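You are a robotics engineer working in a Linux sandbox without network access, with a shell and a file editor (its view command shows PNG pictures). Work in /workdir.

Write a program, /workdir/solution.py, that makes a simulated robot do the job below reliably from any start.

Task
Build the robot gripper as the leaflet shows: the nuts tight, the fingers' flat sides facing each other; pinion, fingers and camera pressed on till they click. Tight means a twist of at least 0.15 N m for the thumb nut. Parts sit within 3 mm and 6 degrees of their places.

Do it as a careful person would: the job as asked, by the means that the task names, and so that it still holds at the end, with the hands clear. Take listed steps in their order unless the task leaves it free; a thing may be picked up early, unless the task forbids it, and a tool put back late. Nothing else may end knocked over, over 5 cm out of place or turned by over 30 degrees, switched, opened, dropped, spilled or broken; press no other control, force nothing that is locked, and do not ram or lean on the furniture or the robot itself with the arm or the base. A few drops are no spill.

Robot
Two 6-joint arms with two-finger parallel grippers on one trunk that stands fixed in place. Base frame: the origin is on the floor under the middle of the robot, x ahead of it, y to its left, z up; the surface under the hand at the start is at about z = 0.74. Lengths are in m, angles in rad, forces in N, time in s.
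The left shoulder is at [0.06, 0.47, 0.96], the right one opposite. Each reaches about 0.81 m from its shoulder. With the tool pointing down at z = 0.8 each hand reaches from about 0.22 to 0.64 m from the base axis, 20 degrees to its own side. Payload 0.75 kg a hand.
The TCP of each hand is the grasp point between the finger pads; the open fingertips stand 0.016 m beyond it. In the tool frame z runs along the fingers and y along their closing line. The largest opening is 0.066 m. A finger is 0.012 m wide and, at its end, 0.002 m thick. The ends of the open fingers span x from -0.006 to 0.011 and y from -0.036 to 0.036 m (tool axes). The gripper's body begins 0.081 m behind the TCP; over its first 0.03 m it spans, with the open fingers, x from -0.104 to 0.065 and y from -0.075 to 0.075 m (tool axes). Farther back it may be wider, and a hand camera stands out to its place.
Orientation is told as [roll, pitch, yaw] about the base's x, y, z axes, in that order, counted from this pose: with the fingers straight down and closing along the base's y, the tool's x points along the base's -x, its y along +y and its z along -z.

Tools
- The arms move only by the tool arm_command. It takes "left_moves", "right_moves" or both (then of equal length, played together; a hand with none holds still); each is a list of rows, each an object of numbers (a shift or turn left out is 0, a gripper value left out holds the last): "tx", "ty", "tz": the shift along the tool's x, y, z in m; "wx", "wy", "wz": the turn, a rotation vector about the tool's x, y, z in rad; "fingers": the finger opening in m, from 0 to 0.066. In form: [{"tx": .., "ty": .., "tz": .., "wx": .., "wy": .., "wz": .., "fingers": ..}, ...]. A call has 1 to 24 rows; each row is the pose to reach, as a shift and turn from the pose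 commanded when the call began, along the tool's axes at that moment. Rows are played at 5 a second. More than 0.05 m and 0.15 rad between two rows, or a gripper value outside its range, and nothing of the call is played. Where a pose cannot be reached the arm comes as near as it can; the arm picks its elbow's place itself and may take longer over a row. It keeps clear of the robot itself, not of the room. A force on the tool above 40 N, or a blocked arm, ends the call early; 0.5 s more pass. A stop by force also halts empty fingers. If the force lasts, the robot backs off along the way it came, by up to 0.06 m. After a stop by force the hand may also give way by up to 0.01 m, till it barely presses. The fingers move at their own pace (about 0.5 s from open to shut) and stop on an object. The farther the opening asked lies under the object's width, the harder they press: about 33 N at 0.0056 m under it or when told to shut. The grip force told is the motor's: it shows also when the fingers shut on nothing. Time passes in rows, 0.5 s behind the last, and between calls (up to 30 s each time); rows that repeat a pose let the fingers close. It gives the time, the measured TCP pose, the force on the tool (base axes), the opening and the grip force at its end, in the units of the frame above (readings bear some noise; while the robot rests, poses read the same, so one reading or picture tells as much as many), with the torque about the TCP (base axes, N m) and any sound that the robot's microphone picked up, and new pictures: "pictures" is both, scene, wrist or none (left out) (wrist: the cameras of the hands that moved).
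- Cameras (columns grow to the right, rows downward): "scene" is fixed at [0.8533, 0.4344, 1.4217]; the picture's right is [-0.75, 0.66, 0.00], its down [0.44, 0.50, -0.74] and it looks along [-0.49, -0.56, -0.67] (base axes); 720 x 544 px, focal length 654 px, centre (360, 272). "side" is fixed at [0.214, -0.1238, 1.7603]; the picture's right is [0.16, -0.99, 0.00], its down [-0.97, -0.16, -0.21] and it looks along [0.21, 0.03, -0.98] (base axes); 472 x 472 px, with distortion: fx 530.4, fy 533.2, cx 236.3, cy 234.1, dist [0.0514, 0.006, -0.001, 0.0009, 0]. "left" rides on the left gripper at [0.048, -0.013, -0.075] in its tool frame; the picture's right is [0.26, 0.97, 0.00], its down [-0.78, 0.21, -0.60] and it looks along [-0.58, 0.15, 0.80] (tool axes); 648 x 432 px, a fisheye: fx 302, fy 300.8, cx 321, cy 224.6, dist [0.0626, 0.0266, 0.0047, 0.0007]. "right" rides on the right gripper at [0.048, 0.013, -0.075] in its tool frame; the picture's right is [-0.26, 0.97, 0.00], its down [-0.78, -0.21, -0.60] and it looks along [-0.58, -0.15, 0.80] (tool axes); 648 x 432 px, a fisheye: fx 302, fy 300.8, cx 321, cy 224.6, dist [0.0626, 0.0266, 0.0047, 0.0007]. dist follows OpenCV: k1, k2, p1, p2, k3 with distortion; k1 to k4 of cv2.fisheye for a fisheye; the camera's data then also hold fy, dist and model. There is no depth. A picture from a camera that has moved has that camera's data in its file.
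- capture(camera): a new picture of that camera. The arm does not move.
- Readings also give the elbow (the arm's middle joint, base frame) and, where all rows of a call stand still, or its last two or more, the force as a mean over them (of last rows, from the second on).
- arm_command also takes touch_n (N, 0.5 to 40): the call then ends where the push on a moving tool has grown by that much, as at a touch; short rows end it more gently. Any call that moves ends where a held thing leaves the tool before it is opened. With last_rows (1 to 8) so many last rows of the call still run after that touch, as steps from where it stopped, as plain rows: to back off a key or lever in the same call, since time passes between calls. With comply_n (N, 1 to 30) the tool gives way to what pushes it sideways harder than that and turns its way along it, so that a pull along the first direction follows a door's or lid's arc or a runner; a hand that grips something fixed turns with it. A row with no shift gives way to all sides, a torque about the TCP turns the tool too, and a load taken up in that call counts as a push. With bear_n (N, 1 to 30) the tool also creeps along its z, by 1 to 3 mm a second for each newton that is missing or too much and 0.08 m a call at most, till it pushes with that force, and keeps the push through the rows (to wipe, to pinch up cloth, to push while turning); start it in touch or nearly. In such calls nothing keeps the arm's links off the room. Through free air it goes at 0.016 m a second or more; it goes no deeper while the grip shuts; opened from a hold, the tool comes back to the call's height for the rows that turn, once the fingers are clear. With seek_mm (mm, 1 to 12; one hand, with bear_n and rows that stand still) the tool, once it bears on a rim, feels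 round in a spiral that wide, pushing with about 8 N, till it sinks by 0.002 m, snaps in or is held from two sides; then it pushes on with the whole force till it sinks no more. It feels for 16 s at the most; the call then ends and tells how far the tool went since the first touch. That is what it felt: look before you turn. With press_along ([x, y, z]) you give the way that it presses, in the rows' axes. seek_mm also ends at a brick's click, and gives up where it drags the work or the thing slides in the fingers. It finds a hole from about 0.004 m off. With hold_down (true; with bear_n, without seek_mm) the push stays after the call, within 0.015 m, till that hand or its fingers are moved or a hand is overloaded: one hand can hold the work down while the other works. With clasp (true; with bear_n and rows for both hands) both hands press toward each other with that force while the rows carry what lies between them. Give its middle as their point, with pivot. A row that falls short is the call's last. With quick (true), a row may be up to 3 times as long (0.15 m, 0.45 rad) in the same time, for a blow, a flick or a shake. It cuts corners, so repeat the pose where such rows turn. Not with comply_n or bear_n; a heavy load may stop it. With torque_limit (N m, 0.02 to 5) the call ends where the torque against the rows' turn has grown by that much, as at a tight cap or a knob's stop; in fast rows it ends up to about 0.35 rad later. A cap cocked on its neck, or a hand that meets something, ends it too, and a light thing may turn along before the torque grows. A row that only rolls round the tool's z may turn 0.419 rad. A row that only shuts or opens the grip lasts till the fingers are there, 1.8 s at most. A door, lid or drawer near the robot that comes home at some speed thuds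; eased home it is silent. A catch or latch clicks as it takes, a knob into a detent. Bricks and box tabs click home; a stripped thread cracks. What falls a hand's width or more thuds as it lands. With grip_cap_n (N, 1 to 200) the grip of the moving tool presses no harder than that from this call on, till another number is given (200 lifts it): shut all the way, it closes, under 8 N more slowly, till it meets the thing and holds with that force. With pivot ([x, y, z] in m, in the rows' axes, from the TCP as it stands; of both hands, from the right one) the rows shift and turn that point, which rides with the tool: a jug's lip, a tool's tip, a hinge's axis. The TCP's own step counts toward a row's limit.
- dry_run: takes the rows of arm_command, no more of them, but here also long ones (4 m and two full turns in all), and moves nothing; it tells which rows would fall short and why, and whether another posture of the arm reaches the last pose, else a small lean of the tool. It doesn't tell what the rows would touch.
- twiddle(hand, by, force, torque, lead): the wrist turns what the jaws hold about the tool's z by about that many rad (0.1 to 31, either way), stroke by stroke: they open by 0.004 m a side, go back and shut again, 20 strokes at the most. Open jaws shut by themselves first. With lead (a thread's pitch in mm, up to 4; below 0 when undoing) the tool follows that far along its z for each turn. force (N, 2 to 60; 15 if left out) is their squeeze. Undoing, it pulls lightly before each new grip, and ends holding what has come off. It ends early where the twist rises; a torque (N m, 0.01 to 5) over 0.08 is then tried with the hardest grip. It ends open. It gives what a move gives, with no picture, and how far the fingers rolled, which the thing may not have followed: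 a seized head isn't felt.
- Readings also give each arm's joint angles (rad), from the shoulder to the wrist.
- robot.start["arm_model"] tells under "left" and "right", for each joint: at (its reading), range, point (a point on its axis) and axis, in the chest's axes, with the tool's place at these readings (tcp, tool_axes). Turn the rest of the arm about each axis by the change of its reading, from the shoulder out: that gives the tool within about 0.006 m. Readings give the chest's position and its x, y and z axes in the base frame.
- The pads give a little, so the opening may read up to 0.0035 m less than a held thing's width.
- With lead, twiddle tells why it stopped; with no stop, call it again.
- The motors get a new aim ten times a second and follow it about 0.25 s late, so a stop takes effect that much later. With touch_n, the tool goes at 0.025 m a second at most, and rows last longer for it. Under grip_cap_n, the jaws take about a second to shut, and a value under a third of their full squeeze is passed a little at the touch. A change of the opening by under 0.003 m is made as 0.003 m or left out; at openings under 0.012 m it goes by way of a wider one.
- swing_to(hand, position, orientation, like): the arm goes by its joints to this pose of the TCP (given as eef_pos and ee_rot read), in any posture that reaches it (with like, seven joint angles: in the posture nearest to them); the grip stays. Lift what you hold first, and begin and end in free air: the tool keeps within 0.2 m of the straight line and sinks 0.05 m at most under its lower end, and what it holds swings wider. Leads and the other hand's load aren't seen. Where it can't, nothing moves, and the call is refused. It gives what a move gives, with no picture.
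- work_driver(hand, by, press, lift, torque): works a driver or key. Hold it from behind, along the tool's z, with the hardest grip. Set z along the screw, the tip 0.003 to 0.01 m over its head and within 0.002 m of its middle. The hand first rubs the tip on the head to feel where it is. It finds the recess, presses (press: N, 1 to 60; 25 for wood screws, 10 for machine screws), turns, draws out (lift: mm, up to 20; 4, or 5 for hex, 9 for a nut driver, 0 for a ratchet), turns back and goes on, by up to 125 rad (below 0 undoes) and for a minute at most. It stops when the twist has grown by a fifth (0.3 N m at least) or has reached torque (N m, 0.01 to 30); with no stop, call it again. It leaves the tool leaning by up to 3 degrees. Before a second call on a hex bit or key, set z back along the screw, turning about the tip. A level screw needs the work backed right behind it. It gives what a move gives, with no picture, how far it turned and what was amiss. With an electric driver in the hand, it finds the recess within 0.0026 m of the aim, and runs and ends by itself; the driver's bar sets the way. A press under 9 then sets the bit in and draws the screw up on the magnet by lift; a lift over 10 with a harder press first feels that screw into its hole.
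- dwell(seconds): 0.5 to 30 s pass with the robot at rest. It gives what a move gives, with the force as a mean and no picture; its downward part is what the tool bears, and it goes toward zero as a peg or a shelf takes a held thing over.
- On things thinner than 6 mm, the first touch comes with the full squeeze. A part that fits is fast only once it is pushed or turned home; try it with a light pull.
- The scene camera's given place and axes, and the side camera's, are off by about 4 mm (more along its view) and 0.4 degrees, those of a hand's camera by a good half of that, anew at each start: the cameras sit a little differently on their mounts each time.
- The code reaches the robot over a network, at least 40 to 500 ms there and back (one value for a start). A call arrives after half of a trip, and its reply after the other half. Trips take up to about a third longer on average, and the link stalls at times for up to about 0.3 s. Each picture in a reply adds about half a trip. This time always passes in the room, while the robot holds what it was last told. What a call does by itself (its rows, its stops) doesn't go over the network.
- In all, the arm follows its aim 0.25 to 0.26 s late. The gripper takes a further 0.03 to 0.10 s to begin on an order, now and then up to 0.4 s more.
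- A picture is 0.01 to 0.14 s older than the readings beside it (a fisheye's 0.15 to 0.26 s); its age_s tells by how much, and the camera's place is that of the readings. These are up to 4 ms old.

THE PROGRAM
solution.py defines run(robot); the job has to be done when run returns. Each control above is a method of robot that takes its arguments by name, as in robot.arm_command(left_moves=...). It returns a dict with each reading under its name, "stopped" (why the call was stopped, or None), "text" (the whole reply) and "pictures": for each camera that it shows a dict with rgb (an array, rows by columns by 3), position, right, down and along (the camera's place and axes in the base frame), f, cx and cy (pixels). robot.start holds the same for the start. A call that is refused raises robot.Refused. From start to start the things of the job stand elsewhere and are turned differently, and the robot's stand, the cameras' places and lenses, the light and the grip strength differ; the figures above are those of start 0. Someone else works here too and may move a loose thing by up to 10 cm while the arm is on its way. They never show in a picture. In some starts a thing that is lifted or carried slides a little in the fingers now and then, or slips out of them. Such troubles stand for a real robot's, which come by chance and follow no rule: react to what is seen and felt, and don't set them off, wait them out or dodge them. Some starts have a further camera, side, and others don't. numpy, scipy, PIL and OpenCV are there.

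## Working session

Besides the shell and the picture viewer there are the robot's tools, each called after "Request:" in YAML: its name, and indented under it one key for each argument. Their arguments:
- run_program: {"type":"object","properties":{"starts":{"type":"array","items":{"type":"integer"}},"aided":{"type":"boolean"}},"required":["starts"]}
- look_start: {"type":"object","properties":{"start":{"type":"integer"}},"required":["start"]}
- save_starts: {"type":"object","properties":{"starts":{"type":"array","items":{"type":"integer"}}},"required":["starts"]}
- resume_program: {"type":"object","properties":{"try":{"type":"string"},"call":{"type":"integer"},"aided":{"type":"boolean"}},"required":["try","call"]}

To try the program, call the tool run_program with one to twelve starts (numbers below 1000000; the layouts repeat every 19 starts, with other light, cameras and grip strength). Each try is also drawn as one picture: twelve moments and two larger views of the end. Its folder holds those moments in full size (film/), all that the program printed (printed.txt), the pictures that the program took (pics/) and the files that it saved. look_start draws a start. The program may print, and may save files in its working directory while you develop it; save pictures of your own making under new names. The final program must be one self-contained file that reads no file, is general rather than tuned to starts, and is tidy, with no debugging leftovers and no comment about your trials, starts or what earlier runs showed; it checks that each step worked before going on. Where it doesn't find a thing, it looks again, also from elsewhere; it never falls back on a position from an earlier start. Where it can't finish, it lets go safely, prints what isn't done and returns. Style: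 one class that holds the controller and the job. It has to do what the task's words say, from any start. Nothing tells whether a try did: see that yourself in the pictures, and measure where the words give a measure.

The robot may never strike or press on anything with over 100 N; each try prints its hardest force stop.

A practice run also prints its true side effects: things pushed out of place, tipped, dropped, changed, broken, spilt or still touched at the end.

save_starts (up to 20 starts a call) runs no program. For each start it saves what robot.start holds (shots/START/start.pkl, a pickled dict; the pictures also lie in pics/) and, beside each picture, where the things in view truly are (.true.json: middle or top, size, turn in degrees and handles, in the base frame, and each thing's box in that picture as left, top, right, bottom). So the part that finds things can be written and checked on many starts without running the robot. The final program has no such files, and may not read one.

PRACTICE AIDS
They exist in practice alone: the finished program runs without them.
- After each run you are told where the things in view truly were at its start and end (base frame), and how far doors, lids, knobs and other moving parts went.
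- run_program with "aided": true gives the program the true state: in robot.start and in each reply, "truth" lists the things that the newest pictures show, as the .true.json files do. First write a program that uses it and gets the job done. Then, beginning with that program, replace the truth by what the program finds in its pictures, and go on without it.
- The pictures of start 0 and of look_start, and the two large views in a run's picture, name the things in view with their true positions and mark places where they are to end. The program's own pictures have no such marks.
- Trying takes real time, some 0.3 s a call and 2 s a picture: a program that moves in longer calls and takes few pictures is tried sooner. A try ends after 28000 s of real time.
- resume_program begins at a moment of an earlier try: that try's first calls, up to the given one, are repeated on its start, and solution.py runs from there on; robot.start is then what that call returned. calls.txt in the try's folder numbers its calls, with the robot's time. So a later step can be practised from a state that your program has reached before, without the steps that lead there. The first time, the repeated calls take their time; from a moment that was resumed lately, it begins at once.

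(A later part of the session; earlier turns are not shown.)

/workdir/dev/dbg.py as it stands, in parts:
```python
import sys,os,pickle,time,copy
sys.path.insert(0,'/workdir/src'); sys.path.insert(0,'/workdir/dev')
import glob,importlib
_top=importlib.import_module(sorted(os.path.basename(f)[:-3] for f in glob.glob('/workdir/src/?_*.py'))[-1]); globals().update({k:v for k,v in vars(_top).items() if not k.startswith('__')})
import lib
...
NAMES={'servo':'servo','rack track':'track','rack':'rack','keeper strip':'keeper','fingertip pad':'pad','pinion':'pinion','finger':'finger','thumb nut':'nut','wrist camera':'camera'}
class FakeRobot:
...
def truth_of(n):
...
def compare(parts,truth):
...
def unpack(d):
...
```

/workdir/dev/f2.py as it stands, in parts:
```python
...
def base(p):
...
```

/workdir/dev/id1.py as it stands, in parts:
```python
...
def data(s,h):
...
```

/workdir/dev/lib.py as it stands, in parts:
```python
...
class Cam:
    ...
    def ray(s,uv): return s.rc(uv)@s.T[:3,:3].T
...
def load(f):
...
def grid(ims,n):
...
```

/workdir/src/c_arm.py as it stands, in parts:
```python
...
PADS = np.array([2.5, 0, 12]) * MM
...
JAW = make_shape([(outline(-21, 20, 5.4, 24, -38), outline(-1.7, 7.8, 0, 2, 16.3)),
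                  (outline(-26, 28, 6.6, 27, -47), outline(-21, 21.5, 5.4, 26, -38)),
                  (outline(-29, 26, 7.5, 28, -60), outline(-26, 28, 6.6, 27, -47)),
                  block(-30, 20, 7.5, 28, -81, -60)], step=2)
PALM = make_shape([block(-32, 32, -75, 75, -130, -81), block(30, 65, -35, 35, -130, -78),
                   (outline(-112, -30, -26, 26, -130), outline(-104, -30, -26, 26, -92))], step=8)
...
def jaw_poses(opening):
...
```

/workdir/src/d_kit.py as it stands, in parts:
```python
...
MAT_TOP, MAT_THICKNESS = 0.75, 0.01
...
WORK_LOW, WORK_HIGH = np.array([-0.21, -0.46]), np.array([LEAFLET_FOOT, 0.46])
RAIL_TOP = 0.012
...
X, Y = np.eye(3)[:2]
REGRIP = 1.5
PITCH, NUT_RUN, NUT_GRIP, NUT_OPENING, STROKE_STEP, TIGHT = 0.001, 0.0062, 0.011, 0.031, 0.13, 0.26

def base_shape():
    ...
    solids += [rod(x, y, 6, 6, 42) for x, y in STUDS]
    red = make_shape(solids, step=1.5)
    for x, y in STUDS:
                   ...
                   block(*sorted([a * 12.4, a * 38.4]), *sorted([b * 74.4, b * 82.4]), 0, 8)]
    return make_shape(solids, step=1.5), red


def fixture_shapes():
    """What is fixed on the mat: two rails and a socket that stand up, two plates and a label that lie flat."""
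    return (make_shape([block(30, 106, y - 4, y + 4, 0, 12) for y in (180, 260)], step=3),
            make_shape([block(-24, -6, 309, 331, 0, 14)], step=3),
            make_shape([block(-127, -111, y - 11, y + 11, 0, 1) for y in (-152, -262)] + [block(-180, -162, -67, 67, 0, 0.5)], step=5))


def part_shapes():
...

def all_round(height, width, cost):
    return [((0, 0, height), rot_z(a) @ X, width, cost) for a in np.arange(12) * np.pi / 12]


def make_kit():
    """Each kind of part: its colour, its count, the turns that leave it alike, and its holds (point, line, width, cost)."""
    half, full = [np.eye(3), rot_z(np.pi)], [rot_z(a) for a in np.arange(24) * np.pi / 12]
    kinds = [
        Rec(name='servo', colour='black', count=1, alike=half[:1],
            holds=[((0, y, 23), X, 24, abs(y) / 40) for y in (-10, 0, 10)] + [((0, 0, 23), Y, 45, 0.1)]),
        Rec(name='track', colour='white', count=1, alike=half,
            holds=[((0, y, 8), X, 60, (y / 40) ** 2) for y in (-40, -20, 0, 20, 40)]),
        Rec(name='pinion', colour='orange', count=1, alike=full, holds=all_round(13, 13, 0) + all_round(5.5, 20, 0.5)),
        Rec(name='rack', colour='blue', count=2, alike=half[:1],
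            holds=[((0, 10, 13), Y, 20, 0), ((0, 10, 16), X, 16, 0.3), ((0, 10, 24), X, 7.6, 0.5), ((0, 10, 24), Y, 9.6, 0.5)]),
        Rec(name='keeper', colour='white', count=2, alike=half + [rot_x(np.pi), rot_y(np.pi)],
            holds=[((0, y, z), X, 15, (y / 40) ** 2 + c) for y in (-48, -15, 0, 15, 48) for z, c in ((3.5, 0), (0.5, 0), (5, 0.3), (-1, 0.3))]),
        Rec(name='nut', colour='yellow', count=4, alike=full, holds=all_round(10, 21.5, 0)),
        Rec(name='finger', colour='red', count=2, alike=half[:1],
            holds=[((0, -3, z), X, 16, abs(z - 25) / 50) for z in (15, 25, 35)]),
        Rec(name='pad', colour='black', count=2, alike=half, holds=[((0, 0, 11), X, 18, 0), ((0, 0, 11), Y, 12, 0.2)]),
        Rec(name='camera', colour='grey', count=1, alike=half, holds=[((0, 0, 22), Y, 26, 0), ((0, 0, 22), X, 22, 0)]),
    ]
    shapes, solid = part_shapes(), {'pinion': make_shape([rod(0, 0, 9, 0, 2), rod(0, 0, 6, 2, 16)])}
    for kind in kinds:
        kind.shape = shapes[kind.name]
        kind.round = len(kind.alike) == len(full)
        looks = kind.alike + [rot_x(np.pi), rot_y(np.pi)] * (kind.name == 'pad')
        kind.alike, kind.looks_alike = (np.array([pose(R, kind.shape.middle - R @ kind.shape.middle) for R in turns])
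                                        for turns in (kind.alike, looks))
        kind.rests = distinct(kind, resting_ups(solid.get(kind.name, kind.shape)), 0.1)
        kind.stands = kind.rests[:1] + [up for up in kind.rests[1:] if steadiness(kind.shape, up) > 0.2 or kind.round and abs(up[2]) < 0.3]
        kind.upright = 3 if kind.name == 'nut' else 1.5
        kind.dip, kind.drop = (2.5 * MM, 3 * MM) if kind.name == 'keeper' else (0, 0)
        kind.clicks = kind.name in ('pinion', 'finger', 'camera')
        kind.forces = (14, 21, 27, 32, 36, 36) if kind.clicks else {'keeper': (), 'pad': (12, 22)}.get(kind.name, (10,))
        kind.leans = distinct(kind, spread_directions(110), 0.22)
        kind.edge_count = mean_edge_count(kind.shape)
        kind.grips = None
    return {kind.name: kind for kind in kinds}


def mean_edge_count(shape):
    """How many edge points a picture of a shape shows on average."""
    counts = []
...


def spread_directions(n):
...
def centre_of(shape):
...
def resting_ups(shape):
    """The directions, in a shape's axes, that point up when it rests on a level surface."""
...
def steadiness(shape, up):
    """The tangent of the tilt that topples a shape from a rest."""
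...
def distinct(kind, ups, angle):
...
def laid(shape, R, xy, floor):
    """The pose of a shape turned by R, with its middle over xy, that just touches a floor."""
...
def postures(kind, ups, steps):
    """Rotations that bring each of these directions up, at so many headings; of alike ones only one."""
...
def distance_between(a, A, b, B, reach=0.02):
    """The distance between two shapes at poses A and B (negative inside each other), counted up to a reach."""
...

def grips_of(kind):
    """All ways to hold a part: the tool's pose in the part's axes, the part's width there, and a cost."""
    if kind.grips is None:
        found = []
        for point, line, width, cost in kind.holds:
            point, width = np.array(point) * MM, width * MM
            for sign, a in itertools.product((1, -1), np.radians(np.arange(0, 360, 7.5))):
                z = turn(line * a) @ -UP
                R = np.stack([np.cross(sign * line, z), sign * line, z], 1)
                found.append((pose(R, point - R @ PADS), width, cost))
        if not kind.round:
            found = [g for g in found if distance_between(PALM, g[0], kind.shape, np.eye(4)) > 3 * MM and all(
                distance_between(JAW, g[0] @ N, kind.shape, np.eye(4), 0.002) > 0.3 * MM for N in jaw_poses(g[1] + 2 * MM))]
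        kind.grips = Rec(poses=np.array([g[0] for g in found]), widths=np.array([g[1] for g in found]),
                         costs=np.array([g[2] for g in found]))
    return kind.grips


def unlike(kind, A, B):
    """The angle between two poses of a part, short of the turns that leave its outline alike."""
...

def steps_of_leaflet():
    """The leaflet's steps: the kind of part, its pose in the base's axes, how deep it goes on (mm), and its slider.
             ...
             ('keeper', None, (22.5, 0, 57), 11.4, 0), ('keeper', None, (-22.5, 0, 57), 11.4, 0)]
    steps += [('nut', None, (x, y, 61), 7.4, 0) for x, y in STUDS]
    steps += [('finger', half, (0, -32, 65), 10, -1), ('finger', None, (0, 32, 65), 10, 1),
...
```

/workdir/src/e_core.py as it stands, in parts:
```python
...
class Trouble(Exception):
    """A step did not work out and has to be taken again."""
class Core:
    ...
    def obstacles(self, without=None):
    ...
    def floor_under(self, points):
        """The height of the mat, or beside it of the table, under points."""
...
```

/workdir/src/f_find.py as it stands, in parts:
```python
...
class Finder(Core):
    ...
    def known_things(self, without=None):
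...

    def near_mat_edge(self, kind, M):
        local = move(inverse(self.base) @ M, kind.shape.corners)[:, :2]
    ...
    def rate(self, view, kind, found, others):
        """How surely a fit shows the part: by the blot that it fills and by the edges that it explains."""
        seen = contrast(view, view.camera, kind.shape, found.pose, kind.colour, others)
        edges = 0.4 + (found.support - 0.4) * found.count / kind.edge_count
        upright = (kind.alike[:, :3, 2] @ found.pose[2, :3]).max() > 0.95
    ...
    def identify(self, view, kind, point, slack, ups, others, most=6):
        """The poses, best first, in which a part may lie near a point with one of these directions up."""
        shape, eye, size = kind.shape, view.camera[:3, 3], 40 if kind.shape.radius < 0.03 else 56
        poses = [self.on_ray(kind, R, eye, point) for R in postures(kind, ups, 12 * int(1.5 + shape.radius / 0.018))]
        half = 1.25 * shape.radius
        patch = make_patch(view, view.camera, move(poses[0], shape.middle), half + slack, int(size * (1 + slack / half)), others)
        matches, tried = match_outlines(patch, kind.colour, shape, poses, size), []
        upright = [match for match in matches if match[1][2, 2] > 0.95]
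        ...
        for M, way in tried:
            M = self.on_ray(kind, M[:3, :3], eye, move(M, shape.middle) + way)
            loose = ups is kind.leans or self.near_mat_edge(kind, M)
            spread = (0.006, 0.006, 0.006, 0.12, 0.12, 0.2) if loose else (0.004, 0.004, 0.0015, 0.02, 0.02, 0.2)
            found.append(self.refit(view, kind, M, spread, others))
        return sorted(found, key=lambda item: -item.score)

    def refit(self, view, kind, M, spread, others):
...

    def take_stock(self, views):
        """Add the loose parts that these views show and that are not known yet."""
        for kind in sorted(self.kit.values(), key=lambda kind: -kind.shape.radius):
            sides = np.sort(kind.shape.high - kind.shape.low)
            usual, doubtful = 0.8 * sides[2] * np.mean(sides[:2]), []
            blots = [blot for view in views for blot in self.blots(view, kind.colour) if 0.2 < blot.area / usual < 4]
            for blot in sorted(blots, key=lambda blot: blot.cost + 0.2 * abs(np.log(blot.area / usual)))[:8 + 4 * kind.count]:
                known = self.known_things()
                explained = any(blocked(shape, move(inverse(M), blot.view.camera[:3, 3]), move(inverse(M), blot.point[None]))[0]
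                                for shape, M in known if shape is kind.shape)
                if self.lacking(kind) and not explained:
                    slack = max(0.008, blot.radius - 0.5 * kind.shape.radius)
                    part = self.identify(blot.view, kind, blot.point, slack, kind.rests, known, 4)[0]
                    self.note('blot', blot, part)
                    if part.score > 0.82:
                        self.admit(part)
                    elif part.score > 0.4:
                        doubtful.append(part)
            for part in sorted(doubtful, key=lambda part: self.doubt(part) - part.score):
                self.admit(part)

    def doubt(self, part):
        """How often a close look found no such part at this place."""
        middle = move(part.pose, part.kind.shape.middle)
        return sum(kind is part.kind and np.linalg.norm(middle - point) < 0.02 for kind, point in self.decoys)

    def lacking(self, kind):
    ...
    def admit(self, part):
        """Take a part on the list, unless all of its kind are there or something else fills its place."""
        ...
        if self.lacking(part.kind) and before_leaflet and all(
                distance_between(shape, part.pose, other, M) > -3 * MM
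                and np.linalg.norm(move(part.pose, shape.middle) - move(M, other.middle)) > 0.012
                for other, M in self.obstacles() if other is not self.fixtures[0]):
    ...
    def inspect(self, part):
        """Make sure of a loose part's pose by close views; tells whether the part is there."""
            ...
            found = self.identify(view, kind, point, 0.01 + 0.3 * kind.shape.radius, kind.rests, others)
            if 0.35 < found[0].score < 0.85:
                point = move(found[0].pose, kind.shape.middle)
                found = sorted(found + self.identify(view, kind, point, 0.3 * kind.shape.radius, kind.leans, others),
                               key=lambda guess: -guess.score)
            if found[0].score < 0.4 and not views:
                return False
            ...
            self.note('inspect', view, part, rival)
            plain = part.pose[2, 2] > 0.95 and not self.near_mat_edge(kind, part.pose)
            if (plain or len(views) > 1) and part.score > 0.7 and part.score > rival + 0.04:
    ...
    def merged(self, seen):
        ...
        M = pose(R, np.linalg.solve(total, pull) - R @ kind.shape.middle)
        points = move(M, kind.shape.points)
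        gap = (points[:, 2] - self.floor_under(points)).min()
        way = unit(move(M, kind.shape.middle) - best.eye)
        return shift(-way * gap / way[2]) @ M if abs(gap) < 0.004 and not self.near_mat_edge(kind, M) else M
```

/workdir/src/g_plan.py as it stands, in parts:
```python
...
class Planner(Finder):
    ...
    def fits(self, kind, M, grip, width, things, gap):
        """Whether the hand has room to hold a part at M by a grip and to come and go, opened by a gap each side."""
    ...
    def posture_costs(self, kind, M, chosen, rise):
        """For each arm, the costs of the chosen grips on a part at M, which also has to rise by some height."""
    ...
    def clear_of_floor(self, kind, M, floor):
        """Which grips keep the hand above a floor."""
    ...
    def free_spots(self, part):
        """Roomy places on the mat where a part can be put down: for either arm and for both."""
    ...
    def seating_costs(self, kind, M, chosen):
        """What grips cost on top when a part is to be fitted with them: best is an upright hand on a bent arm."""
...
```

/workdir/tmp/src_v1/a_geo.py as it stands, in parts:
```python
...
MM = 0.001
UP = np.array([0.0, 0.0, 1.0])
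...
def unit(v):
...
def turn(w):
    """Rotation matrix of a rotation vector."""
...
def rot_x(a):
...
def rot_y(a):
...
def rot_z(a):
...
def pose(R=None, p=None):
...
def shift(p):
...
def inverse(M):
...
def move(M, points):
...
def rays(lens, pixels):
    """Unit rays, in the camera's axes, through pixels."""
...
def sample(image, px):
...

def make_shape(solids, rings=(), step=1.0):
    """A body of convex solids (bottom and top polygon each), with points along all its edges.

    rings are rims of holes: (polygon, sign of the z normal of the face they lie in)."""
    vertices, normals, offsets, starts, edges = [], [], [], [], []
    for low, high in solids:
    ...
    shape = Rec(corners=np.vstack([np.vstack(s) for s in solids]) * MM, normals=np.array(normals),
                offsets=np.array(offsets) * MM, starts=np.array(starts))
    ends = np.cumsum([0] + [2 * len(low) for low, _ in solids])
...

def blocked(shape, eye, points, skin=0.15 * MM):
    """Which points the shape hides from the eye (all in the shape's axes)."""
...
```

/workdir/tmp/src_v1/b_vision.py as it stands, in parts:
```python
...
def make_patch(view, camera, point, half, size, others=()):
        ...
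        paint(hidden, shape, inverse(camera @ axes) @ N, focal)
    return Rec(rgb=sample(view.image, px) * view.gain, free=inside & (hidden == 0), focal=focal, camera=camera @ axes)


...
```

View /workdir/tmp/b.png

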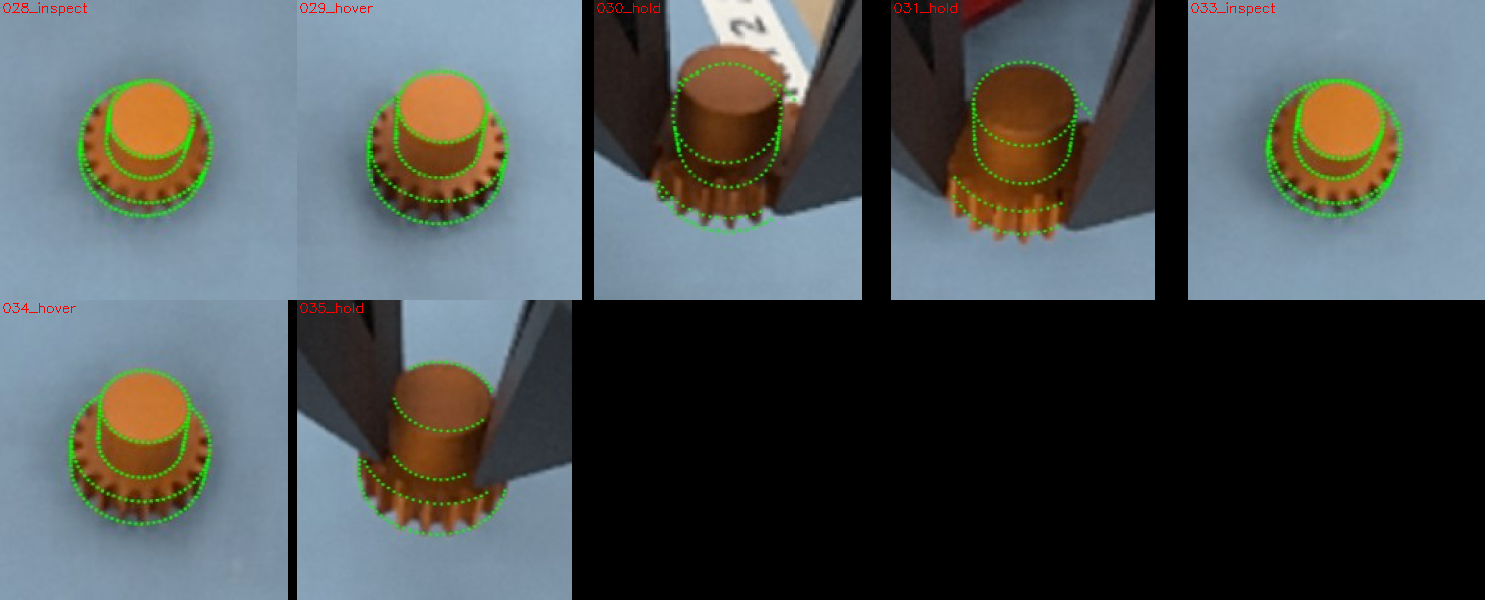

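View /workdir/tmp/a.png

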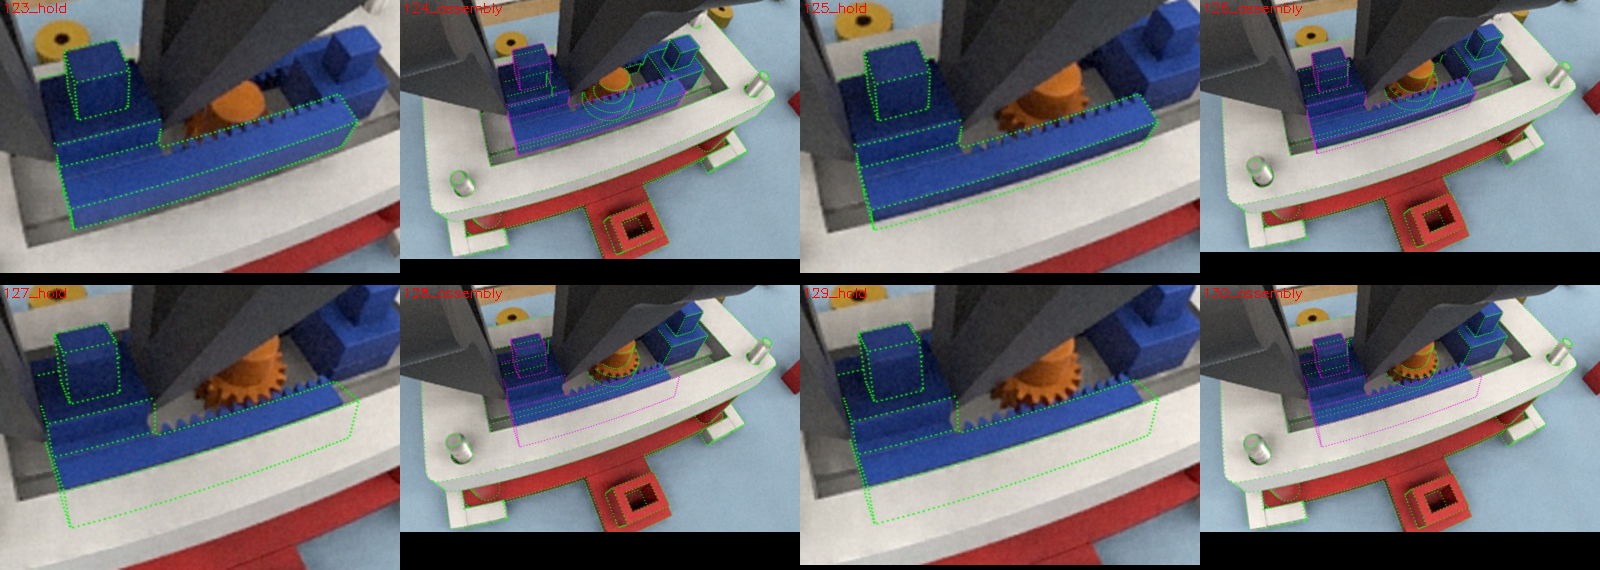

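```bash
cd /workdir; cp -r src tmp/src_v2; grep -h PLACED runs/033*/log.txt | awk '{print $4,$6}' | sort | awk '{a[$1]=a[$1]" "$2} END{for(k in a) print k,a[k]}'; grep -E 'PLACED (finger|pad|camera)|PRESS|HOME' runs/033_start0/log.txt | tail -32 | cut -c1-130
python - <<'E'
import re
def sub(f,a,b,n=1):
    s=open('/workdir/src/'+f).read(); assert s.count(a)>=1,(f,a); open('/workdir/src/'+f,'w').write(s.replace(a,b) if n==0 else s.replace(a,b,n))
s=open('/workdir/src/a_geo.py').read()
s=s[:s.index('def blocked(')]+'''def entry(shape, eye, ways, skin=0.0):
    """In multiples of some ways, how far from an eye they meet a shape (all in its axes); infinite where they miss."""
    out = np.full(len(ways), np.inf, np.float32)
    near = np.linalg.norm(np.cross(unit(ways), shape.middle - eye), axis=1) < shape.radius + abs(skin)
    if near.any():
        slope = (ways[near] @ shape.normals.T).astype(np.float32)
        slope[np.abs(slope) < 1e-9] = 1e-9
        t = (shape.offsets - skin - shape.normals @ eye).astype(np.float32) / slope
        enter = np.maximum.reduceat(np.where(slope < 0, t, np.float32(0)), shape.starts, axis=1)
        leave = np.minimum.reduceat(np.where(slope > 0, t, np.float32(np.inf)), shape.starts, axis=1)
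        out[near] = np.where(enter < leave, enter, np.inf).min(1)
    return out


def entries(things, eye, ways):
    """The same for each of some (shape, pose)."""
    return np.array([entry(shape, (eye - M[:3, 3]) @ M[:3, :3], ways @ M[:3, :3]) for shape, M in things])


def blocked(shape, eye, points, skin=0.15 * MM):
    """Which points the shape hides from the eye (all in the shape's axes)."""
    return entry(shape, eye, points - eye, skin) < 1
'''
s=s.replace('''def make_shape(solids, rings=(), step=1.0):''','''def make_shape(solids, rings=(), step=1.0, colours=()):''')
s=s.replace('''    rings are rims of holes: (polygon, sign of the z normal of the face they lie in)."""''','''    rings are rims of holes: (polygon, sign of the z normal of the face they lie in).
    colours: the body's main colour, then others that it shows or may be taken for."""''')
s=s.replace("starts=np.array(starts))","starts=np.array(starts), colours=colours)")
open('/workdir/src/a_geo.py','w').write(s)

sub('b_vision.py',"""    return Rec(rgb=sample(view.image, px) * view.gain, free=inside & (hidden == 0), focal=focal, camera=camera @ axes)
""","""    return Rec(rgb=sample(view.image, px) * view.gain, free=inside & (hidden == 0), focal=focal, camera=camera @ axes,
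               ways=grid.reshape(-1, 3) @ (camera @ axes)[:3, :3].T)


def colour_fills(patch, groups, others):
    \"\"\"For groups of the same shapes at different poses: how many pixels of a patch would show each group
    against a ground of another colour, and by how many more of these have its colours than not.\"\"\"
    eye, colours = patch.camera[:3, 3], [shape.colours[0] for shape, _ in groups[0]]
    ground = entries(others, eye, patch.ways)
    nearest, distance = ground.argmin(0), ground.min(0)
    telling = np.array([patch.free.ravel() & (np.array([colour not in shape.colours for shape, _ in others])[nearest]
                                              | np.isinf(distance)) for colour in colours])
    likes, counts, sums = np.array([likeness(patch.rgb, colour).ravel() for colour in colours]), [], []
    for group in groups:
        own = entries(group, eye, patch.ways)
        shown = (own == own.min(0)) & (own < distance) & telling
        counts.append(shown.sum())
        sums.append(likes[shown].sum())
    return np.array(counts), np.array(sums)
""")

# ---- kit
sub('d_kit.py',"red = make_shape(solids, step=1.5)","red = make_shape(solids, step=1.5, colours=('red',))")
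sub('d_kit.py',"return make_shape(solids, step=1.5), red","return make_shape(solids, step=1.5, colours=('red', 'white')), red")
sub('d_kit.py',"""    return (make_shape([block(30, 106, y - 4, y + 4, 0, 12) for y in (180, 260)], step=3),
            make_shape([block(-24, -6, 309, 331, 0, 14)], step=3),
            make_shape([block(-127, -111, y - 11, y + 11, 0, 1) for y in (-152, -262)] + [block(-180, -162, -67, 67, 0, 0.5)], step=5))
""","""    rails, socket = [block(30, 106, y - 4, y + 4, 0, 12) for y in (180, 260)], [block(-24, -6, 309, 331, 0, 14)]
    flat = [block(-127, -111, y - 11, y + 11, 0, 1) for y in (-152, -262)] + [block(-180, -162, -67, 67, 0, 0.5)]
    return [make_shape(solids, step=3, colours=('white', 'grey', 'black')) for solids in (rails, socket, flat)]
""")
s=open('/workdir/src/d_kit.py').read()
a=s.index('def all_round'); b=s.index('def mean_edge_count')
s=s[:a]+'''def make_kit():
    """Each kind of part: its colours, its count, the turns that leave it alike, and its holds.

    A hold is a point (mm), the line along which the fingers close, the width there (mm) and a cost;
    holds that cost 1 or more serve only to move a part on the mat."""
    half, full = [np.eye(3), rot_z(np.pi)], [rot_z(a) for a in np.arange(24) * np.pi / 12]
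    dark = ('grey', 'black', 'white')
    kinds = [
        Rec(name='servo', colours=('black',) + dark, count=1, alike=half[:1],
            holds=[((0, y, z), X, 24, abs(y) / 40 + (z - 23) / 20) for y in (-10, 0, 10) for z in (23, 30)]
            + [((0, 0, 23), Y, 45, 0.1), ((0, 0, 30), Y, 45, 0.5), ((0, -10, 17), UP, 34, 1)]),
        Rec(name='track', colours=('white',), count=1, alike=half,
            holds=[((0, y, z), X, 60, (y / 40) ** 2 + (z - 8) / 12) for y in (-39, -20, 0, 20, 39) for z in (8, 13)]),
        Rec(name='pinion', colours=('orange', 'yellow'), count=1, alike=full,
            holds=[((0, 0, 13), X, 13, 0), ((0, 0, 15.5), X, 13, 0.1), ((0, 0, 5.5), X, 20, 0.6), ((0, 0, 2), X, 20, 1),
                   ((0, 0, 8), UP, 16, 1.5)]),
        Rec(name='rack', colours=('blue',), count=2, alike=half[:1],
            holds=[((0, 10, 13), Y, 20, 0), ((0, 10, 17), Y, 20, 0.3), ((0, 10, 16), X, 16, 0.3),
                   ((0, 10, 24), X, 7.6, 0.5), ((0, 10, 24), Y, 9.6, 0.5), ((-5, 10, 11), Y, 20, 0.5), ((6, 10, 8), Y, 20, 1)]
            + [((13.15, y, 7), X, 7.7, 1) for y in (32, 52)] + [((13.15, y, 5), UP, 10, 1) for y in (32, 52)]),
        Rec(name='keeper', colours=('white',), count=2, alike=half + [rot_x(np.pi), rot_y(np.pi)],
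            holds=[((0, y, z), X, 15, (y / 60) ** 2 + abs(y) / 300 + cost)
                   for y in (-48, -15, 0, 15, 48) for z, cost in ((3.5, 0), (0.5, 0), (5, 0.3), (-1, 0.3))]),
        Rec(name='nut', colours=('yellow', 'orange'), count=4, alike=full,
            holds=[((0, 0, 10), X, 21.5, 0), ((0, 0, 14), X, 21.5, 0.4), ((0, 0, 6), X, 21.5, 1), ((0, 0, 8), UP, 16, 1.5)]),
        Rec(name='finger', colours=('red',), count=2, alike=half[:1],
            holds=[((0, -3, z), X, 16, abs(z - 25) / 40) for z in (8, 15, 25, 35, 44)]
            + [((0, 0, 8), Y, 18, 1), ((0, -4.5, 56), X, 10.9, 1), ((0, -4.5, 56), Y, 4.8, 1)]),
        Rec(name='pad', colours=('black',) + dark, count=2, alike=half,
            holds=[((0, 0, z), line, width, cost + abs(z - 11) / 15) for z in (6, 11, 16)
                   for line, width, cost in ((X, 18, 0), (Y, 12, 0.2))]
            + [((0, y, 11), X, 18, 0.5) for y in (-3, 3)] + [((0, 0, 11), UP, 22, 1.5)]),
        Rec(name='camera', colours=dark, count=1, alike=half,
            holds=[((0, 0, z), line, width, abs(z - 22) / 20) for z in (17, 22, 30) for line, width in ((Y, 26), (X, 22))]),
    ]
    shapes = part_shapes()
    for kind in kinds:
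        kind.shape = kind.core = kind.hull = shapes[kind.name]
        if kind.name == 'pinion':
            kind.core = make_shape([rod(0, 0, 9, 0, 2), rod(0, 0, 6, 2, 16)])
            kind.hull = make_shape([rod(0, 0, 10.35, 0, 8), rod(0, 0, 6.35, 8, 16)])
        kind.shape.colours, kind.colour = kind.colours, kind.colours[0]
        kind.centre = centre_of(kind.core)
        kind.round = len(kind.alike) == len(full)
        looks = kind.alike + [rot_x(np.pi), rot_y(np.pi)] * (kind.name == 'pad')
        kind.alike, kind.looks_alike = (np.array([pose(R, kind.shape.middle - R @ kind.shape.middle) for R in turns])
                                        for turns in (kind.alike, looks))
        kind.rests = distinct(kind, resting_ups(kind.core), 0.1)
        kind.stands = kind.rests[:1] + [up for up in kind.rests[1:]
                                        if steadiness(kind.shape, up) > 0.2 or kind.round and abs(up[2]) < 0.3]
        kind.leans = distinct(kind, spread_directions(110), 0.22)
        kind.edge_count = mean_edge_count(kind.shape)
        kind.upright = 3 if kind.name == 'nut' else 1.5
        kind.dip, kind.drop = (2.5 * MM, 3 * MM) if kind.name == 'keeper' else (0, 0)
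        kind.clicks = kind.name in ('pinion', 'finger', 'camera')
        kind.forces = (14, 21, 27, 32, 36, 36) if kind.clicks else {'keeper': (), 'pad': (12, 22)}.get(kind.name, (10,))
        kind.grips = None
    return {kind.name: kind for kind in kinds}


'''+s[b:]
a=s.index('def grips_of'); b=s.index('def unlike')
s=s[:a]+'''def grips_of(kind):
    """All ways to hold a part: the tool's pose in the part's axes, the part's width there, and a cost."""
    if kind.grips is None:
        found = []
        for (point, line, width, cost), sign, a in itertools.product(kind.holds, (1, -1), np.radians(np.arange(0, 360, 7.5))):
            z = turn(line * a) @ (X if line[2] else -UP)
            R = np.stack([np.cross(sign * line, z), sign * line, z], 1)
            grip = pose(R, np.array(point) * MM - R @ PADS)
            if distance_between(PALM, grip, kind.hull, np.eye(4)) > 3 * MM and all(
                    distance_between(JAW, grip @ N, kind.hull, np.eye(4), 0.002) > 0.3 * MM for N in jaw_poses((width + 2) * MM)):
                turns = kind.alike[:12] if kind.round and not line[2] else [np.eye(4)]
                found += [(N @ grip, width * MM, cost) for N in turns]
        poses, widths, costs = map(np.array, zip(*found))
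        kind.grips = Rec(poses=poses, widths=widths, costs=costs)
    return kind.grips


'''+s[b:]
s=s.replace("(x, y, 61), 7.4, 0)","(x, y, 61.5), 6.9, 0)")
open('/workdir/src/d_kit.py','w').write(s)
E
```

```text
camera  0.69
pinion  0.65 0.65 0.67 0.68
finger  0.74 0.84
servo  0.65 0.72 0.77 0.83
pad  0.73 0.74
nut  0.74 0.76 0.76 0.76 0.77 0.77 0.79 0.79 0.80 0.81 0.81
rack  0.60 0.61 0.64 0.64 0.66 0.73 0.76 0.78
track  0.82 0.83 0.85 0.88
keeper  0.85 0.86 0.87 0.89 0.90 0.90 0.91 0.92
[573 1616] PRESS 21 dz -0.3 F [ 7.6  7.1 19.5] 
[574 1618] PRESS 27 dz -0.6 F [ 2.5 -0.1 25.6] 
[575 1619] PRESS 32 dz -1.2 F [ 0.1  0.7 28.1] 
[576 1620] PRESS 36 dz -17.8 F [ 2.3  0.7 25.1] 
[578 1622] PRESS 36 dz -16.3 F [-6.7 -6.2 -0.4] ['stops so far: 1, the hardest at 48 N']
[579 1624] HOME [ -2.4  -6.6 -16.9] [10.2  4.1  1.2] F [-6.9 -4.4 -1.7] False
[583 1632] PRESS 14 dz -0.1 F [-4.8 -4.3 10.4] ['stops so far: 1, the hardest at 48 N']
[584 1634] PRESS 21 dz -1.0 F [ 5.9  4.7 20.8] ['stops so far: 1, the hardest at 48 N']
[585 1635] PRESS 27 dz -6.7 F [ 0.8 -0.2 20.8] ['stops so far: 1, the hardest at 48 N']
[586 1637] PRESS 32 dz -17.9 F [ -8.1 -11.3  23.9] ['stops so far: 1, the hardest at 48 N']
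[588 1639] PRESS 36 dz -17.9 F [10.5 10.2  2.5] ['stops so far: 2, the hardest at 48 N']
[618 1719] PRESS 14 dz -0.4 F [-3.7  3.9 17.6] ['stops so far: 2, the hardest at 48 N']
[619 1720] PRESS 21 dz -0.8 F [ 1.9  0.9 25.1] ['stops so far: 2, the hardest at 48 N']
[620 1721] PRESS 27 dz -1.4 F [-4.4  6.7 35.8] ['stops so far: 2, the hardest at 48 N']
[622 1723] PRESS 32 dz -0.6 F [ 0.4 -0.7 -0.3] ['stops so far: 3, the hardest at 48 N']
[623 1724] HOME [ 3.  -6.4  0.4] [3.4 1.3 1.6] F [ 0.8  0.  -0.3] False
[635 1758] PRESS 14 dz -0.6 F [ 1.9  1.2 14.2] ['stops so far: 3, the hardest at 48 N']
[636 1759] PRESS 21 dz -1.2 F [-7.7  6.8 26.9] ['heard: snap', 'stops so far: 3, the hardest at 48 N']
[637 1760] HOME [ 0.4 -1.5  0.3] [0.8 0.7 1.4] F [ 8.6 -6.5 -2.1] True
[642 1769] PLACED finger sup 0.84 n 249 [0.3 0.3 0. ] [-0.3  0.1  0.8] #367
[656 1803] PRESS 12 dz -0.1 F [ 2.   2.3 13. ] ['stops so far: 3, the hardest at 48 N']
[657 1805] PRESS 22 dz -0.3 F [-1.2 -1.  19.5] ['stops so far: 3, the hardest at 48 N']
[658 1806] HOME [-0.   1.2  1.6] [-3.   0.2 -0.4] F [8.8 7.8 4.5] False
[665 1818] PLACED pad sup 0.73 n 122 [ 1.  -2.8  0.9] [-0.   0.6 -0.1] #396
[680 1855] PRESS 12 dz -0.3 F [ 8.6  7.7 14.6] ['stops so far: 3, the hardest at 48 N']
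[681 1857] PRESS 22 dz -0.4 F [ 9.2  8.2 22.4] ['stops so far: 3, the hardest at 48 N']
[682 1858] HOME [-0.3 -0.1 -2.7] [ 1.3 -0.7  0. ] F [4.9 3.5 2.2] False
[686 1865] PLACED pad sup 0.74 n 122 [0.  1.5 0.5] [ 0.6 -0.5 -0.4] #416
[711 1930] PRESS 14 dz -0.8 F [ 4.9  4.6 12.8] ['stops so far: 3, the hardest at 48 N']
[712 1931] PRESS 21 dz -4.3 F [ 7.9  8.2 14.7] ['heard: snap', 'stops so far: 3, the hardest at 48 N']
[713 1932] HOME [ 1.  -0.1 -0.6] [ 1.  -1.   0.2] F [4.1 4.2 2.1] True
[716 1937] PLACED camera sup 0.69 n 282 [0.9 0.4 0. ] [ 0.6 -1.8 -0.6] #434
```

```bash
cd /workdir; cat > dev/ed.py <<'E'
def sub(f,a,b,n=1):
    s=open('/workdir/src/'+f).read(); assert s.count(a)>=1,(f,a); open('/workdir/src/'+f,'w').write(s.replace(a,b) if n==0 else s.replace(a,b,n))
def method(f,name,new,indent='    '):
    import re
    s=open('/workdir/src/'+f).read(); a=s.index('\n'+indent+'def %s('%name)+1
    m=re.search(r'\n+(?=%s(def |# ---)|[A-Za-z#])'%indent,s[a+5:]); b=a+5+m.start() if m else len(s.rstrip('\n'))
    new=new.strip('\n')
    if not new: b+=len(m.group(0)) if m else 0
    open('/workdir/src/'+f,'w').write(s[:a]+new+s[b:])
E
python - <<'E'
import sys; sys.path.insert(0,'/workdir/dev')
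from ed import *
F='f_find.py'
method(F,'blots','''
    def blots(self, view, colour, masks):
        """Blots of a colour that are not on these things: a point behind each one's middle, its radius and its area."""
        mask = likeness(view.image[::2, ::2] * view.gain, colour) > 0.2
        cells = np.argwhere(mask)
        eye, ways = view.camera[:3, 3], rays(view.lens, cells[:, ::-1] * 2.0) @ view.camera[:3, :3].T
        lengths = (self.base[2, 3] - eye[2]) / np.minimum(ways[:, 2], -0.05)
        ground = eye + ways * lengths[:, None]
        local = move(inverse(self.base), ground)[:, :2]
        keep = (lengths < 0.45) & ((local > WORK_LOW) & (local < WORK_HIGH + (0.01, 0))).all(1)
        keep &= in_picture(view, move(inverse(view.camera), ground))[1]
        for shape, M in [(shape, view.camera @ N) for shape, N, _ in view.covers] + masks:
            back = inverse(M)
            keep[keep] = ~blocked(shape, move(back, eye), move(back, ground[keep]), -1.5 * MM)
        mask[tuple(cells[~keep].T)] = False
        count, labels = cv2.connectedComponents(cv2.morphologyEx(mask.astype(np.uint8), cv2.MORPH_OPEN, np.ones((2, 2))))
        found = []
        for label in range(1, count):
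            own = labels[tuple(cells.T)] == label
            if own.any():
                way, length = unit(ways[own].max(0) + ways[own].min(0)), lengths[own].mean()
                found.append(Rec(view=view, point=eye + way * length, area=own.sum() * (2 * length / view.lens.f[0]) ** 2,
                                 radius=np.linalg.norm(ways[own] - way, axis=1).max() * length, cost=length / -way[2]))
        return found

    def ground_under(self, kind, points):
        """Under each of some points, the height of what a loose part could rest on."""
        floor, eye = self.floor_under(points), points.mean(0) + 5 * UP
        if kind.name == 'keeper':
            floor = floor + RAIL_TOP * (np.abs(move(inverse(self.base), points) - self.fixtures[0].middle)[:, :2] < 0.044).all(1)
        fixed = [(shape, self.base) for shape in (self.base_red, *self.fixtures[:2])]
        fixed += [(part.kind.shape, part.pose) for part in self.parts if part.step]
        share = entries(fixed, eye, np.c_[points[:, :2], floor] - eye).min(0)
        return eye[2] + (floor - eye[2]) * np.minimum(share, 1)
''')
method(F,'on_ray','''
    def on_ray(self, kind, turns, eye, point):
        """For each of some rotations, the pose of a part that rests on the ground with its middle on a ray."""
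        shape, way, poses = kind.shape, (point - eye) / (point - eye)[2], []
        levels = self.base[2, 3] + np.arange(0.1, -0.012, -0.002)
        ground = self.ground_under(kind, eye + way * (levels - eye[2])[:, None])
        for R in turns:
            height = (R @ shape.middle)[2] - (shape.corners @ R[2]).min()
            floor = ground[np.argmax(np.r_[(levels - height)[:-1] <= ground[:-1], True])]
            poses.append(laid(shape, R, (eye + way * (floor + height - eye[2]))[:2], floor))
        return poses
''')
method(F,'near_mat_edge','''
    def lies_level(self, kind, M):
        """Whether nothing under a part is higher than the ground round its centre, so that it cannot be leaning."""
        around = np.array([X, -X, Y, -Y]) * 0.004
        rim = self.ground_under(kind, (move(M, kind.shape.points[::4])[:, None] + around).reshape(-1, 3))
        return self.ground_under(kind, move(M, kind.centre) + 1.5 * around).min() > rim.max() - 2 * MM

    def masks_for(self, kind, M, others):
        """Of some things, those to be left out of a part's picture; if it lies high up, only those of its colour."""
        low = move(M, kind.shape.corners)[:, 2].min() < self.base[2, 3] + 0.004
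        return [(shape, N) for shape, N in others if low or kind.colour in shape.colours]
''')
sub(F,"kind.shape, found.pose, kind.colour, others)\n        edges","kind.shape, found.pose, kind.colour, self.masks_for(kind, found.pose, others))\n        edges")
sub(F,"""        poses = [self.on_ray(kind, R, eye, point) for R in postures(kind, ups, 12 * int(1.5 + shape.radius / 0.018))]
""","""        poses = self.on_ray(kind, postures(kind, ups, 12 * int(1.5 + shape.radius / 0.018)), eye, point)
""")
sub(F,"int(size * (1 + slack / half)), others)","int(size * (1 + slack / half)),\n                           self.masks_for(kind, poses[0], others))")
sub(F,"""            M = self.on_ray(kind, M[:3, :3], eye, move(M, shape.middle) + way)
            loose = ups is kind.leans or self.near_mat_edge(kind, M)
            spread = (0.006, 0.006, 0.006, 0.12, 0.12, 0.2) if loose else (0.004, 0.004, 0.0015, 0.02, 0.02, 0.2)
            found.append(self.refit(view, kind, M, spread, others))
""","""            M, = self.on_ray(kind, [M[:3, :3]], eye, move(M, shape.middle) + way)
            level = ups is kind.rests and self.lies_level(kind, M)
            found.append(self.refit(view, kind, M, LEVEL_SPREAD if level else LEANING_SPREAD, others))
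""")
sub('d_kit.py',"REGRIP = 1.5\n","LEVEL_SPREAD, LEANING_SPREAD = (0.004, 0.004, 0.0015, 0.02, 0.02, 0.2), (0.006, 0.006, 0.006, 0.12, 0.12, 0.2)\nREGRIP = 1.5\n")
method(F,'take_stock','''
    def take_stock(self, views):
        """Add the loose parts that these views show and that are not known yet: first beside known things, then on them."""
        for on_things, kind in itertools.product((False, True), sorted(self.kit.values(), key=lambda kind: -kind.shape.radius)):
            if not self.lacking(kind):
                continue
            sides = np.sort(kind.shape.high - kind.shape.low)
            usual, doubtful = 0.8 * sides[2] * np.mean(sides[:2]), []
            masks = [(shape, M) for shape, M in self.known_things() if not on_things or kind.colour in shape.colours]
            blots = [blot for view in views for blot in self.blots(view, kind.colour, masks) if 0.2 < blot.area / usual < 4]
            for blot in sorted(blots, key=lambda blot: blot.cost + 0.2 * abs(np.log(blot.area / usual)))[:8 + 4 * kind.count]:
                known = self.known_things()
                explained = any(blocked(shape, move(inverse(M), blot.view.camera[:3, 3]), move(inverse(M), blot.point[None]))[0]
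                                for shape, M in known if shape is kind.shape)
                if self.lacking(kind) and not explained:
                    slack = max(0.008, blot.radius - 0.5 * kind.shape.radius)
                    part = self.identify(blot.view, kind, blot.point, slack, kind.rests, known, 4)[0]
                    self.note('blot', blot, part)
                    if part.score > 0.82:
                        self.admit(part)
                    elif part.score > (0.3 if on_things else 0.5):
                        doubtful.append(part)
            for part in sorted(doubtful, key=lambda part: self.doubt(part) - part.score):
                if on_things or not self.doubt(part):
                    self.admit(part)
''')
sub(F,"""distance_between(shape, part.pose, other, M) > -3 * MM
""","""distance_between(shape, part.pose, other, M) > -4 * MM
""")
sub(F,"""            if 0.35 < found[0].score < 0.85:
                point = move(found[0].pose, kind.shape.middle)
                found = sorted(found + self.identify(view, kind, point, 0.3 * kind.shape.radius, kind.leans, others),
                               key=lambda guess: -guess.score)
""","""            if 0.3 < found[0].score < 0.85:
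                point = move(found[0].pose, kind.shape.middle)
                found += self.identify(view, kind, point, 0.3 * kind.shape.radius, kind.leans, others)
                found.append(self.refit(view, kind, part.pose, LEANING_SPREAD, others))
                found.sort(key=lambda guess: -guess.score)
""")
sub(F,"not self.near_mat_edge(kind, part.pose)","self.lies_level(kind, part.pose)")
sub(F,"""        points = move(M, kind.shape.points)
        gap = (points[:, 2] - self.floor_under(points)).min()
        way = unit(move(M, kind.shape.middle) - best.eye)
        return shift(-way * gap / way[2]) @ M if abs(gap) < 0.004 and not self.near_mat_edge(kind, M) else M
""","""        gap = move(M, kind.shape.corners)[:, 2].min() - self.ground_under(kind, move(M, [kind.centre]))[0]
        way = unit(move(M, kind.shape.middle) - best.eye)
        return shift(-way * gap / way[2]) @ M if abs(gap) < 0.004 and self.lies_level(kind, M) else M
""")

G='g_plan.py'
method(G,'plan','''
    def plan(self, part, goals, rise, at_once=True):
        """The next move toward one of some goal poses: arm, grip, and where to put the part, if need be on the mat."""
        kind, grips, things, verdicts = part.kind, grips_of(part.kind), self.obstacles(part), {}

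        def node(M, floor, final=False):
            chosen = np.flatnonzero(self.clear_of_floor(kind, M, floor) & (grips.costs < (1 if final else np.inf)))
            costs = np.full((2, len(grips.costs)), np.inf, np.float32)
            costs[:, chosen] = self.posture_costs(kind, M, chosen, rise if final else 0.02)
            if final:
                costs[:, chosen] += self.seating_costs(kind, M, chosen)
            return Rec(pose=M, costs=costs, final=final)

        def roomy(place, g):
            key = (np.round(place.pose @ grips.poses[g], 4) + 0.0).tobytes()
            if key not in verdicts:
                verdicts[key] = self.fits(kind, place.pose, grips.poses[g], grips.widths[g], things, 0.001 if place.final else 0.004)
            return verdicts[key]

        start = node(part.pose, self.base[2, 3] - MAT_THICKNESS)
        places = [node(M, self.base[2, 3], True) for M in goals]
        for place in [start] + places:
            for g in np.flatnonzero(np.isfinite(place.costs.min(0))):
                if not roomy(place, g):
                    place.costs[:, g] = np.inf
        for arm, g in part.shunned:
            start.costs[int(arm is self.arms[1])] += 0.7 * np.exp(-(np.abs(grips.poses - grips.poses[g]).max((1, 2)) / 0.3) ** 2)
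        direct = min((start.costs + place.costs + grips.costs).min() for place in places)
        if direct > REGRIP or not at_once:
            for spot, R in itertools.product(self.free_spots(part), postures(kind, kind.stands, 12)):
                places.append(node(laid(kind.shape, R, spot[:2], self.base[2, 3]), self.base[2, 3]))
        costs, finals = np.array([place.costs for place in places]), np.array([place.final for place in places])
        for _ in range(300):
            to_go = np.where(finals, 0, np.inf).astype(np.float32)
            for _ in range(4):
                holding = (costs + to_go[:, None, None]).min(0) + grips.costs.astype(np.float32)
                to_go = np.where(finals, 0, (costs + holding).min((1, 2)) + REGRIP).astype(np.float32)
            onward = costs + np.where(finals & (not at_once), np.inf, to_go).astype(np.float32)[:, None, None]
            total = start.costs + onward.min(0) + grips.costs
            if not np.isfinite(total.min()):
                break
            k, g = np.unravel_index(np.argmin(total), total.shape)
            i = np.argmin(onward[:, k, g])
            after = g if finals[i] else np.argmin((costs[i] + holding).min(0))
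            crowded = [h for h in (g, after) if not roomy(places[i], h)]
            if not crowded:
                self.note('plan', total.min(), direct)
                return Rec(arm=self.arms[k], index=g, grip=grips.poses[g], width=grips.widths[g],
                           place=places[i].pose, final=finals[i])
            for h in crowded:
                alike = np.abs(grips.poses - grips.poses[h]).max(2) < (0.14, 0.14, 0.14, 1)
                costs[i][:, alike.all(1) & (np.abs(grips.poses - grips.poses[h])[:, :3, 3].max(1) < 0.003)] = np.inf
        part.failures += 2
        raise Trouble(f'no grip takes the {kind.name} to its place')
''')
sub(G,"""                alike = np.abs(grips.poses - grips.poses[h]).max(2) < (0.14, 0.14, 0.14, 1)
                costs[i][:, alike.all(1) & (np.abs(grips.poses - grips.poses[h])[:, :3, 3].max(1) < 0.003)] = np.inf
""","""                costs[i][:, (np.abs(grips.poses - grips.poses[h]) < (0.14, 0.14, 0.14, 0.003)).all((1, 2))] = np.inf
""")
E
cat > dev/t_plan.py <<'E'
import sys; sys.path.insert(0,'/workdir/dev')
from dbg import *
from multiprocessing import Pool
import io,contextlib
cv2.setNumThreads(1)
class T(Planner):
    def note(s,tag,*a):
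        if tag=='plan': s.cost=a
    def close_view(s,part,earlier):
        m=move(part.pose,part.kind.shape.middle); v=sorted([c for c in s.C if NAMES[c[0]['name']]==part.kind.name],key=lambda c:np.linalg.norm(m-c[0]['centre']))[:2]
        return unpack(v[len(earlier)%2][1])
def job(r):
    o=io.StringIO()
    with contextlib.redirect_stdout(o):
        n=int(r.split('start')[1]); c=T(FakeRobot(n)); c.base,S,c.C,Tr=pickle.load(open(r+'/data.pkl','rb'))
        f='/workdir/tmp/stock%d.pkl'%n
        if not os.path.exists(f):
            t=time.process_time(); c.take_stock([unpack(d) for d in S]); print('stock',n,len(c.parts),'%.0fs'%(time.process_time()-t))
            for p in c.parts:
                if not c.inspect(p): print('  not confirmed',p.kind.name)
            compare(c.parts,truth_of(n)); pickle.dump([(p.kind.name,p.pose) for p in c.parts],open(f,'wb'))
        c.parts=[Rec(kind=c.kit[k],pose=M,step=None,shunned=[],failures=0) for k,M in pickle.load(open(f,'rb'))]
        if 'noplan' in sys.argv: return o.getvalue()
        print('start',n,end=': '); t=time.process_time()
        for st in steps_of_leaflet():
            part=next((p for p in c.parts if p.kind.name==st.name and not p.step),None)
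            if part is None: continue
            out=''; t1=time.process_time()
            for i in range(5):
                try: P=c.plan(part,shift(UP*part.kind.drop)@c.base@st.place@part.kind.alike,st.depth+0.01)
                except Trouble as e: out+='FAIL'; pickle.dump((c.base,[(p.kind.name,p.pose,p is part) for p in c.parts],st.place,st.depth),open('/workdir/tmp/fail_%d_%s.pkl'%(n,st.name),'wb')); part.pose=c.base@st.place; break
                tl=lambda M:np.degrees(np.arccos(-(M@P.grip)[2,2]))
                out+='%s%d>%d'%(P.arm.name[0],tl(part.pose),tl(P.place))+(' ' if not P.final else ' c%.1f'%c.cost[0]); part.pose=P.place
                if P.final: break
            part.step=st
            if 'FAIL' in out or i>1 or c.cost[0]>4 or time.process_time()-t1>12: print('%s[%s %.0fs]'%(st.name,out,time.process_time()-t1),end=' ')
        print('%.0fs'%(time.process_time()-t))
    return o.getvalue()
if __name__=='__main__':
    sel=[a for a in sys.argv[1:] if a.isdigit()]
    rs=[r for r in sorted(glob.glob('/workdir/runs/014_*')) if not sel or r.split('start')[1] in sel]
    for x in Pool(2).imap(job,rs): print(x,end='',flush=True)
E
rm -f tmp/stock*.pkl; (time python dev/t_plan.py) > tmp/plan.txt 2>&1 &
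sleep 100; cat tmp/plan.txt
```

```text
/workdir/dev/dbg.py:39: RuntimeWarning: invalid value encountered in arccos
  i=np.argmin([np.linalg.norm(x) for x in d]); p=c[i]; tilt=np.degrees(np.arccos(p.pose[2,2]))
/workdir/dev/dbg.py:39: RuntimeWarning: invalid value encountered in arccos
  i=np.argmin([np.linalg.norm(x) for x in d]); p=c[i]; tilt=np.degrees(np.arccos(p.pose[2,2]))
/workdir/dev/t_plan.py:32: RuntimeWarning: invalid value encountered in arccos
  tl=lambda M:np.degrees(np.arccos(-(M@P.grip)[2,2]))
```

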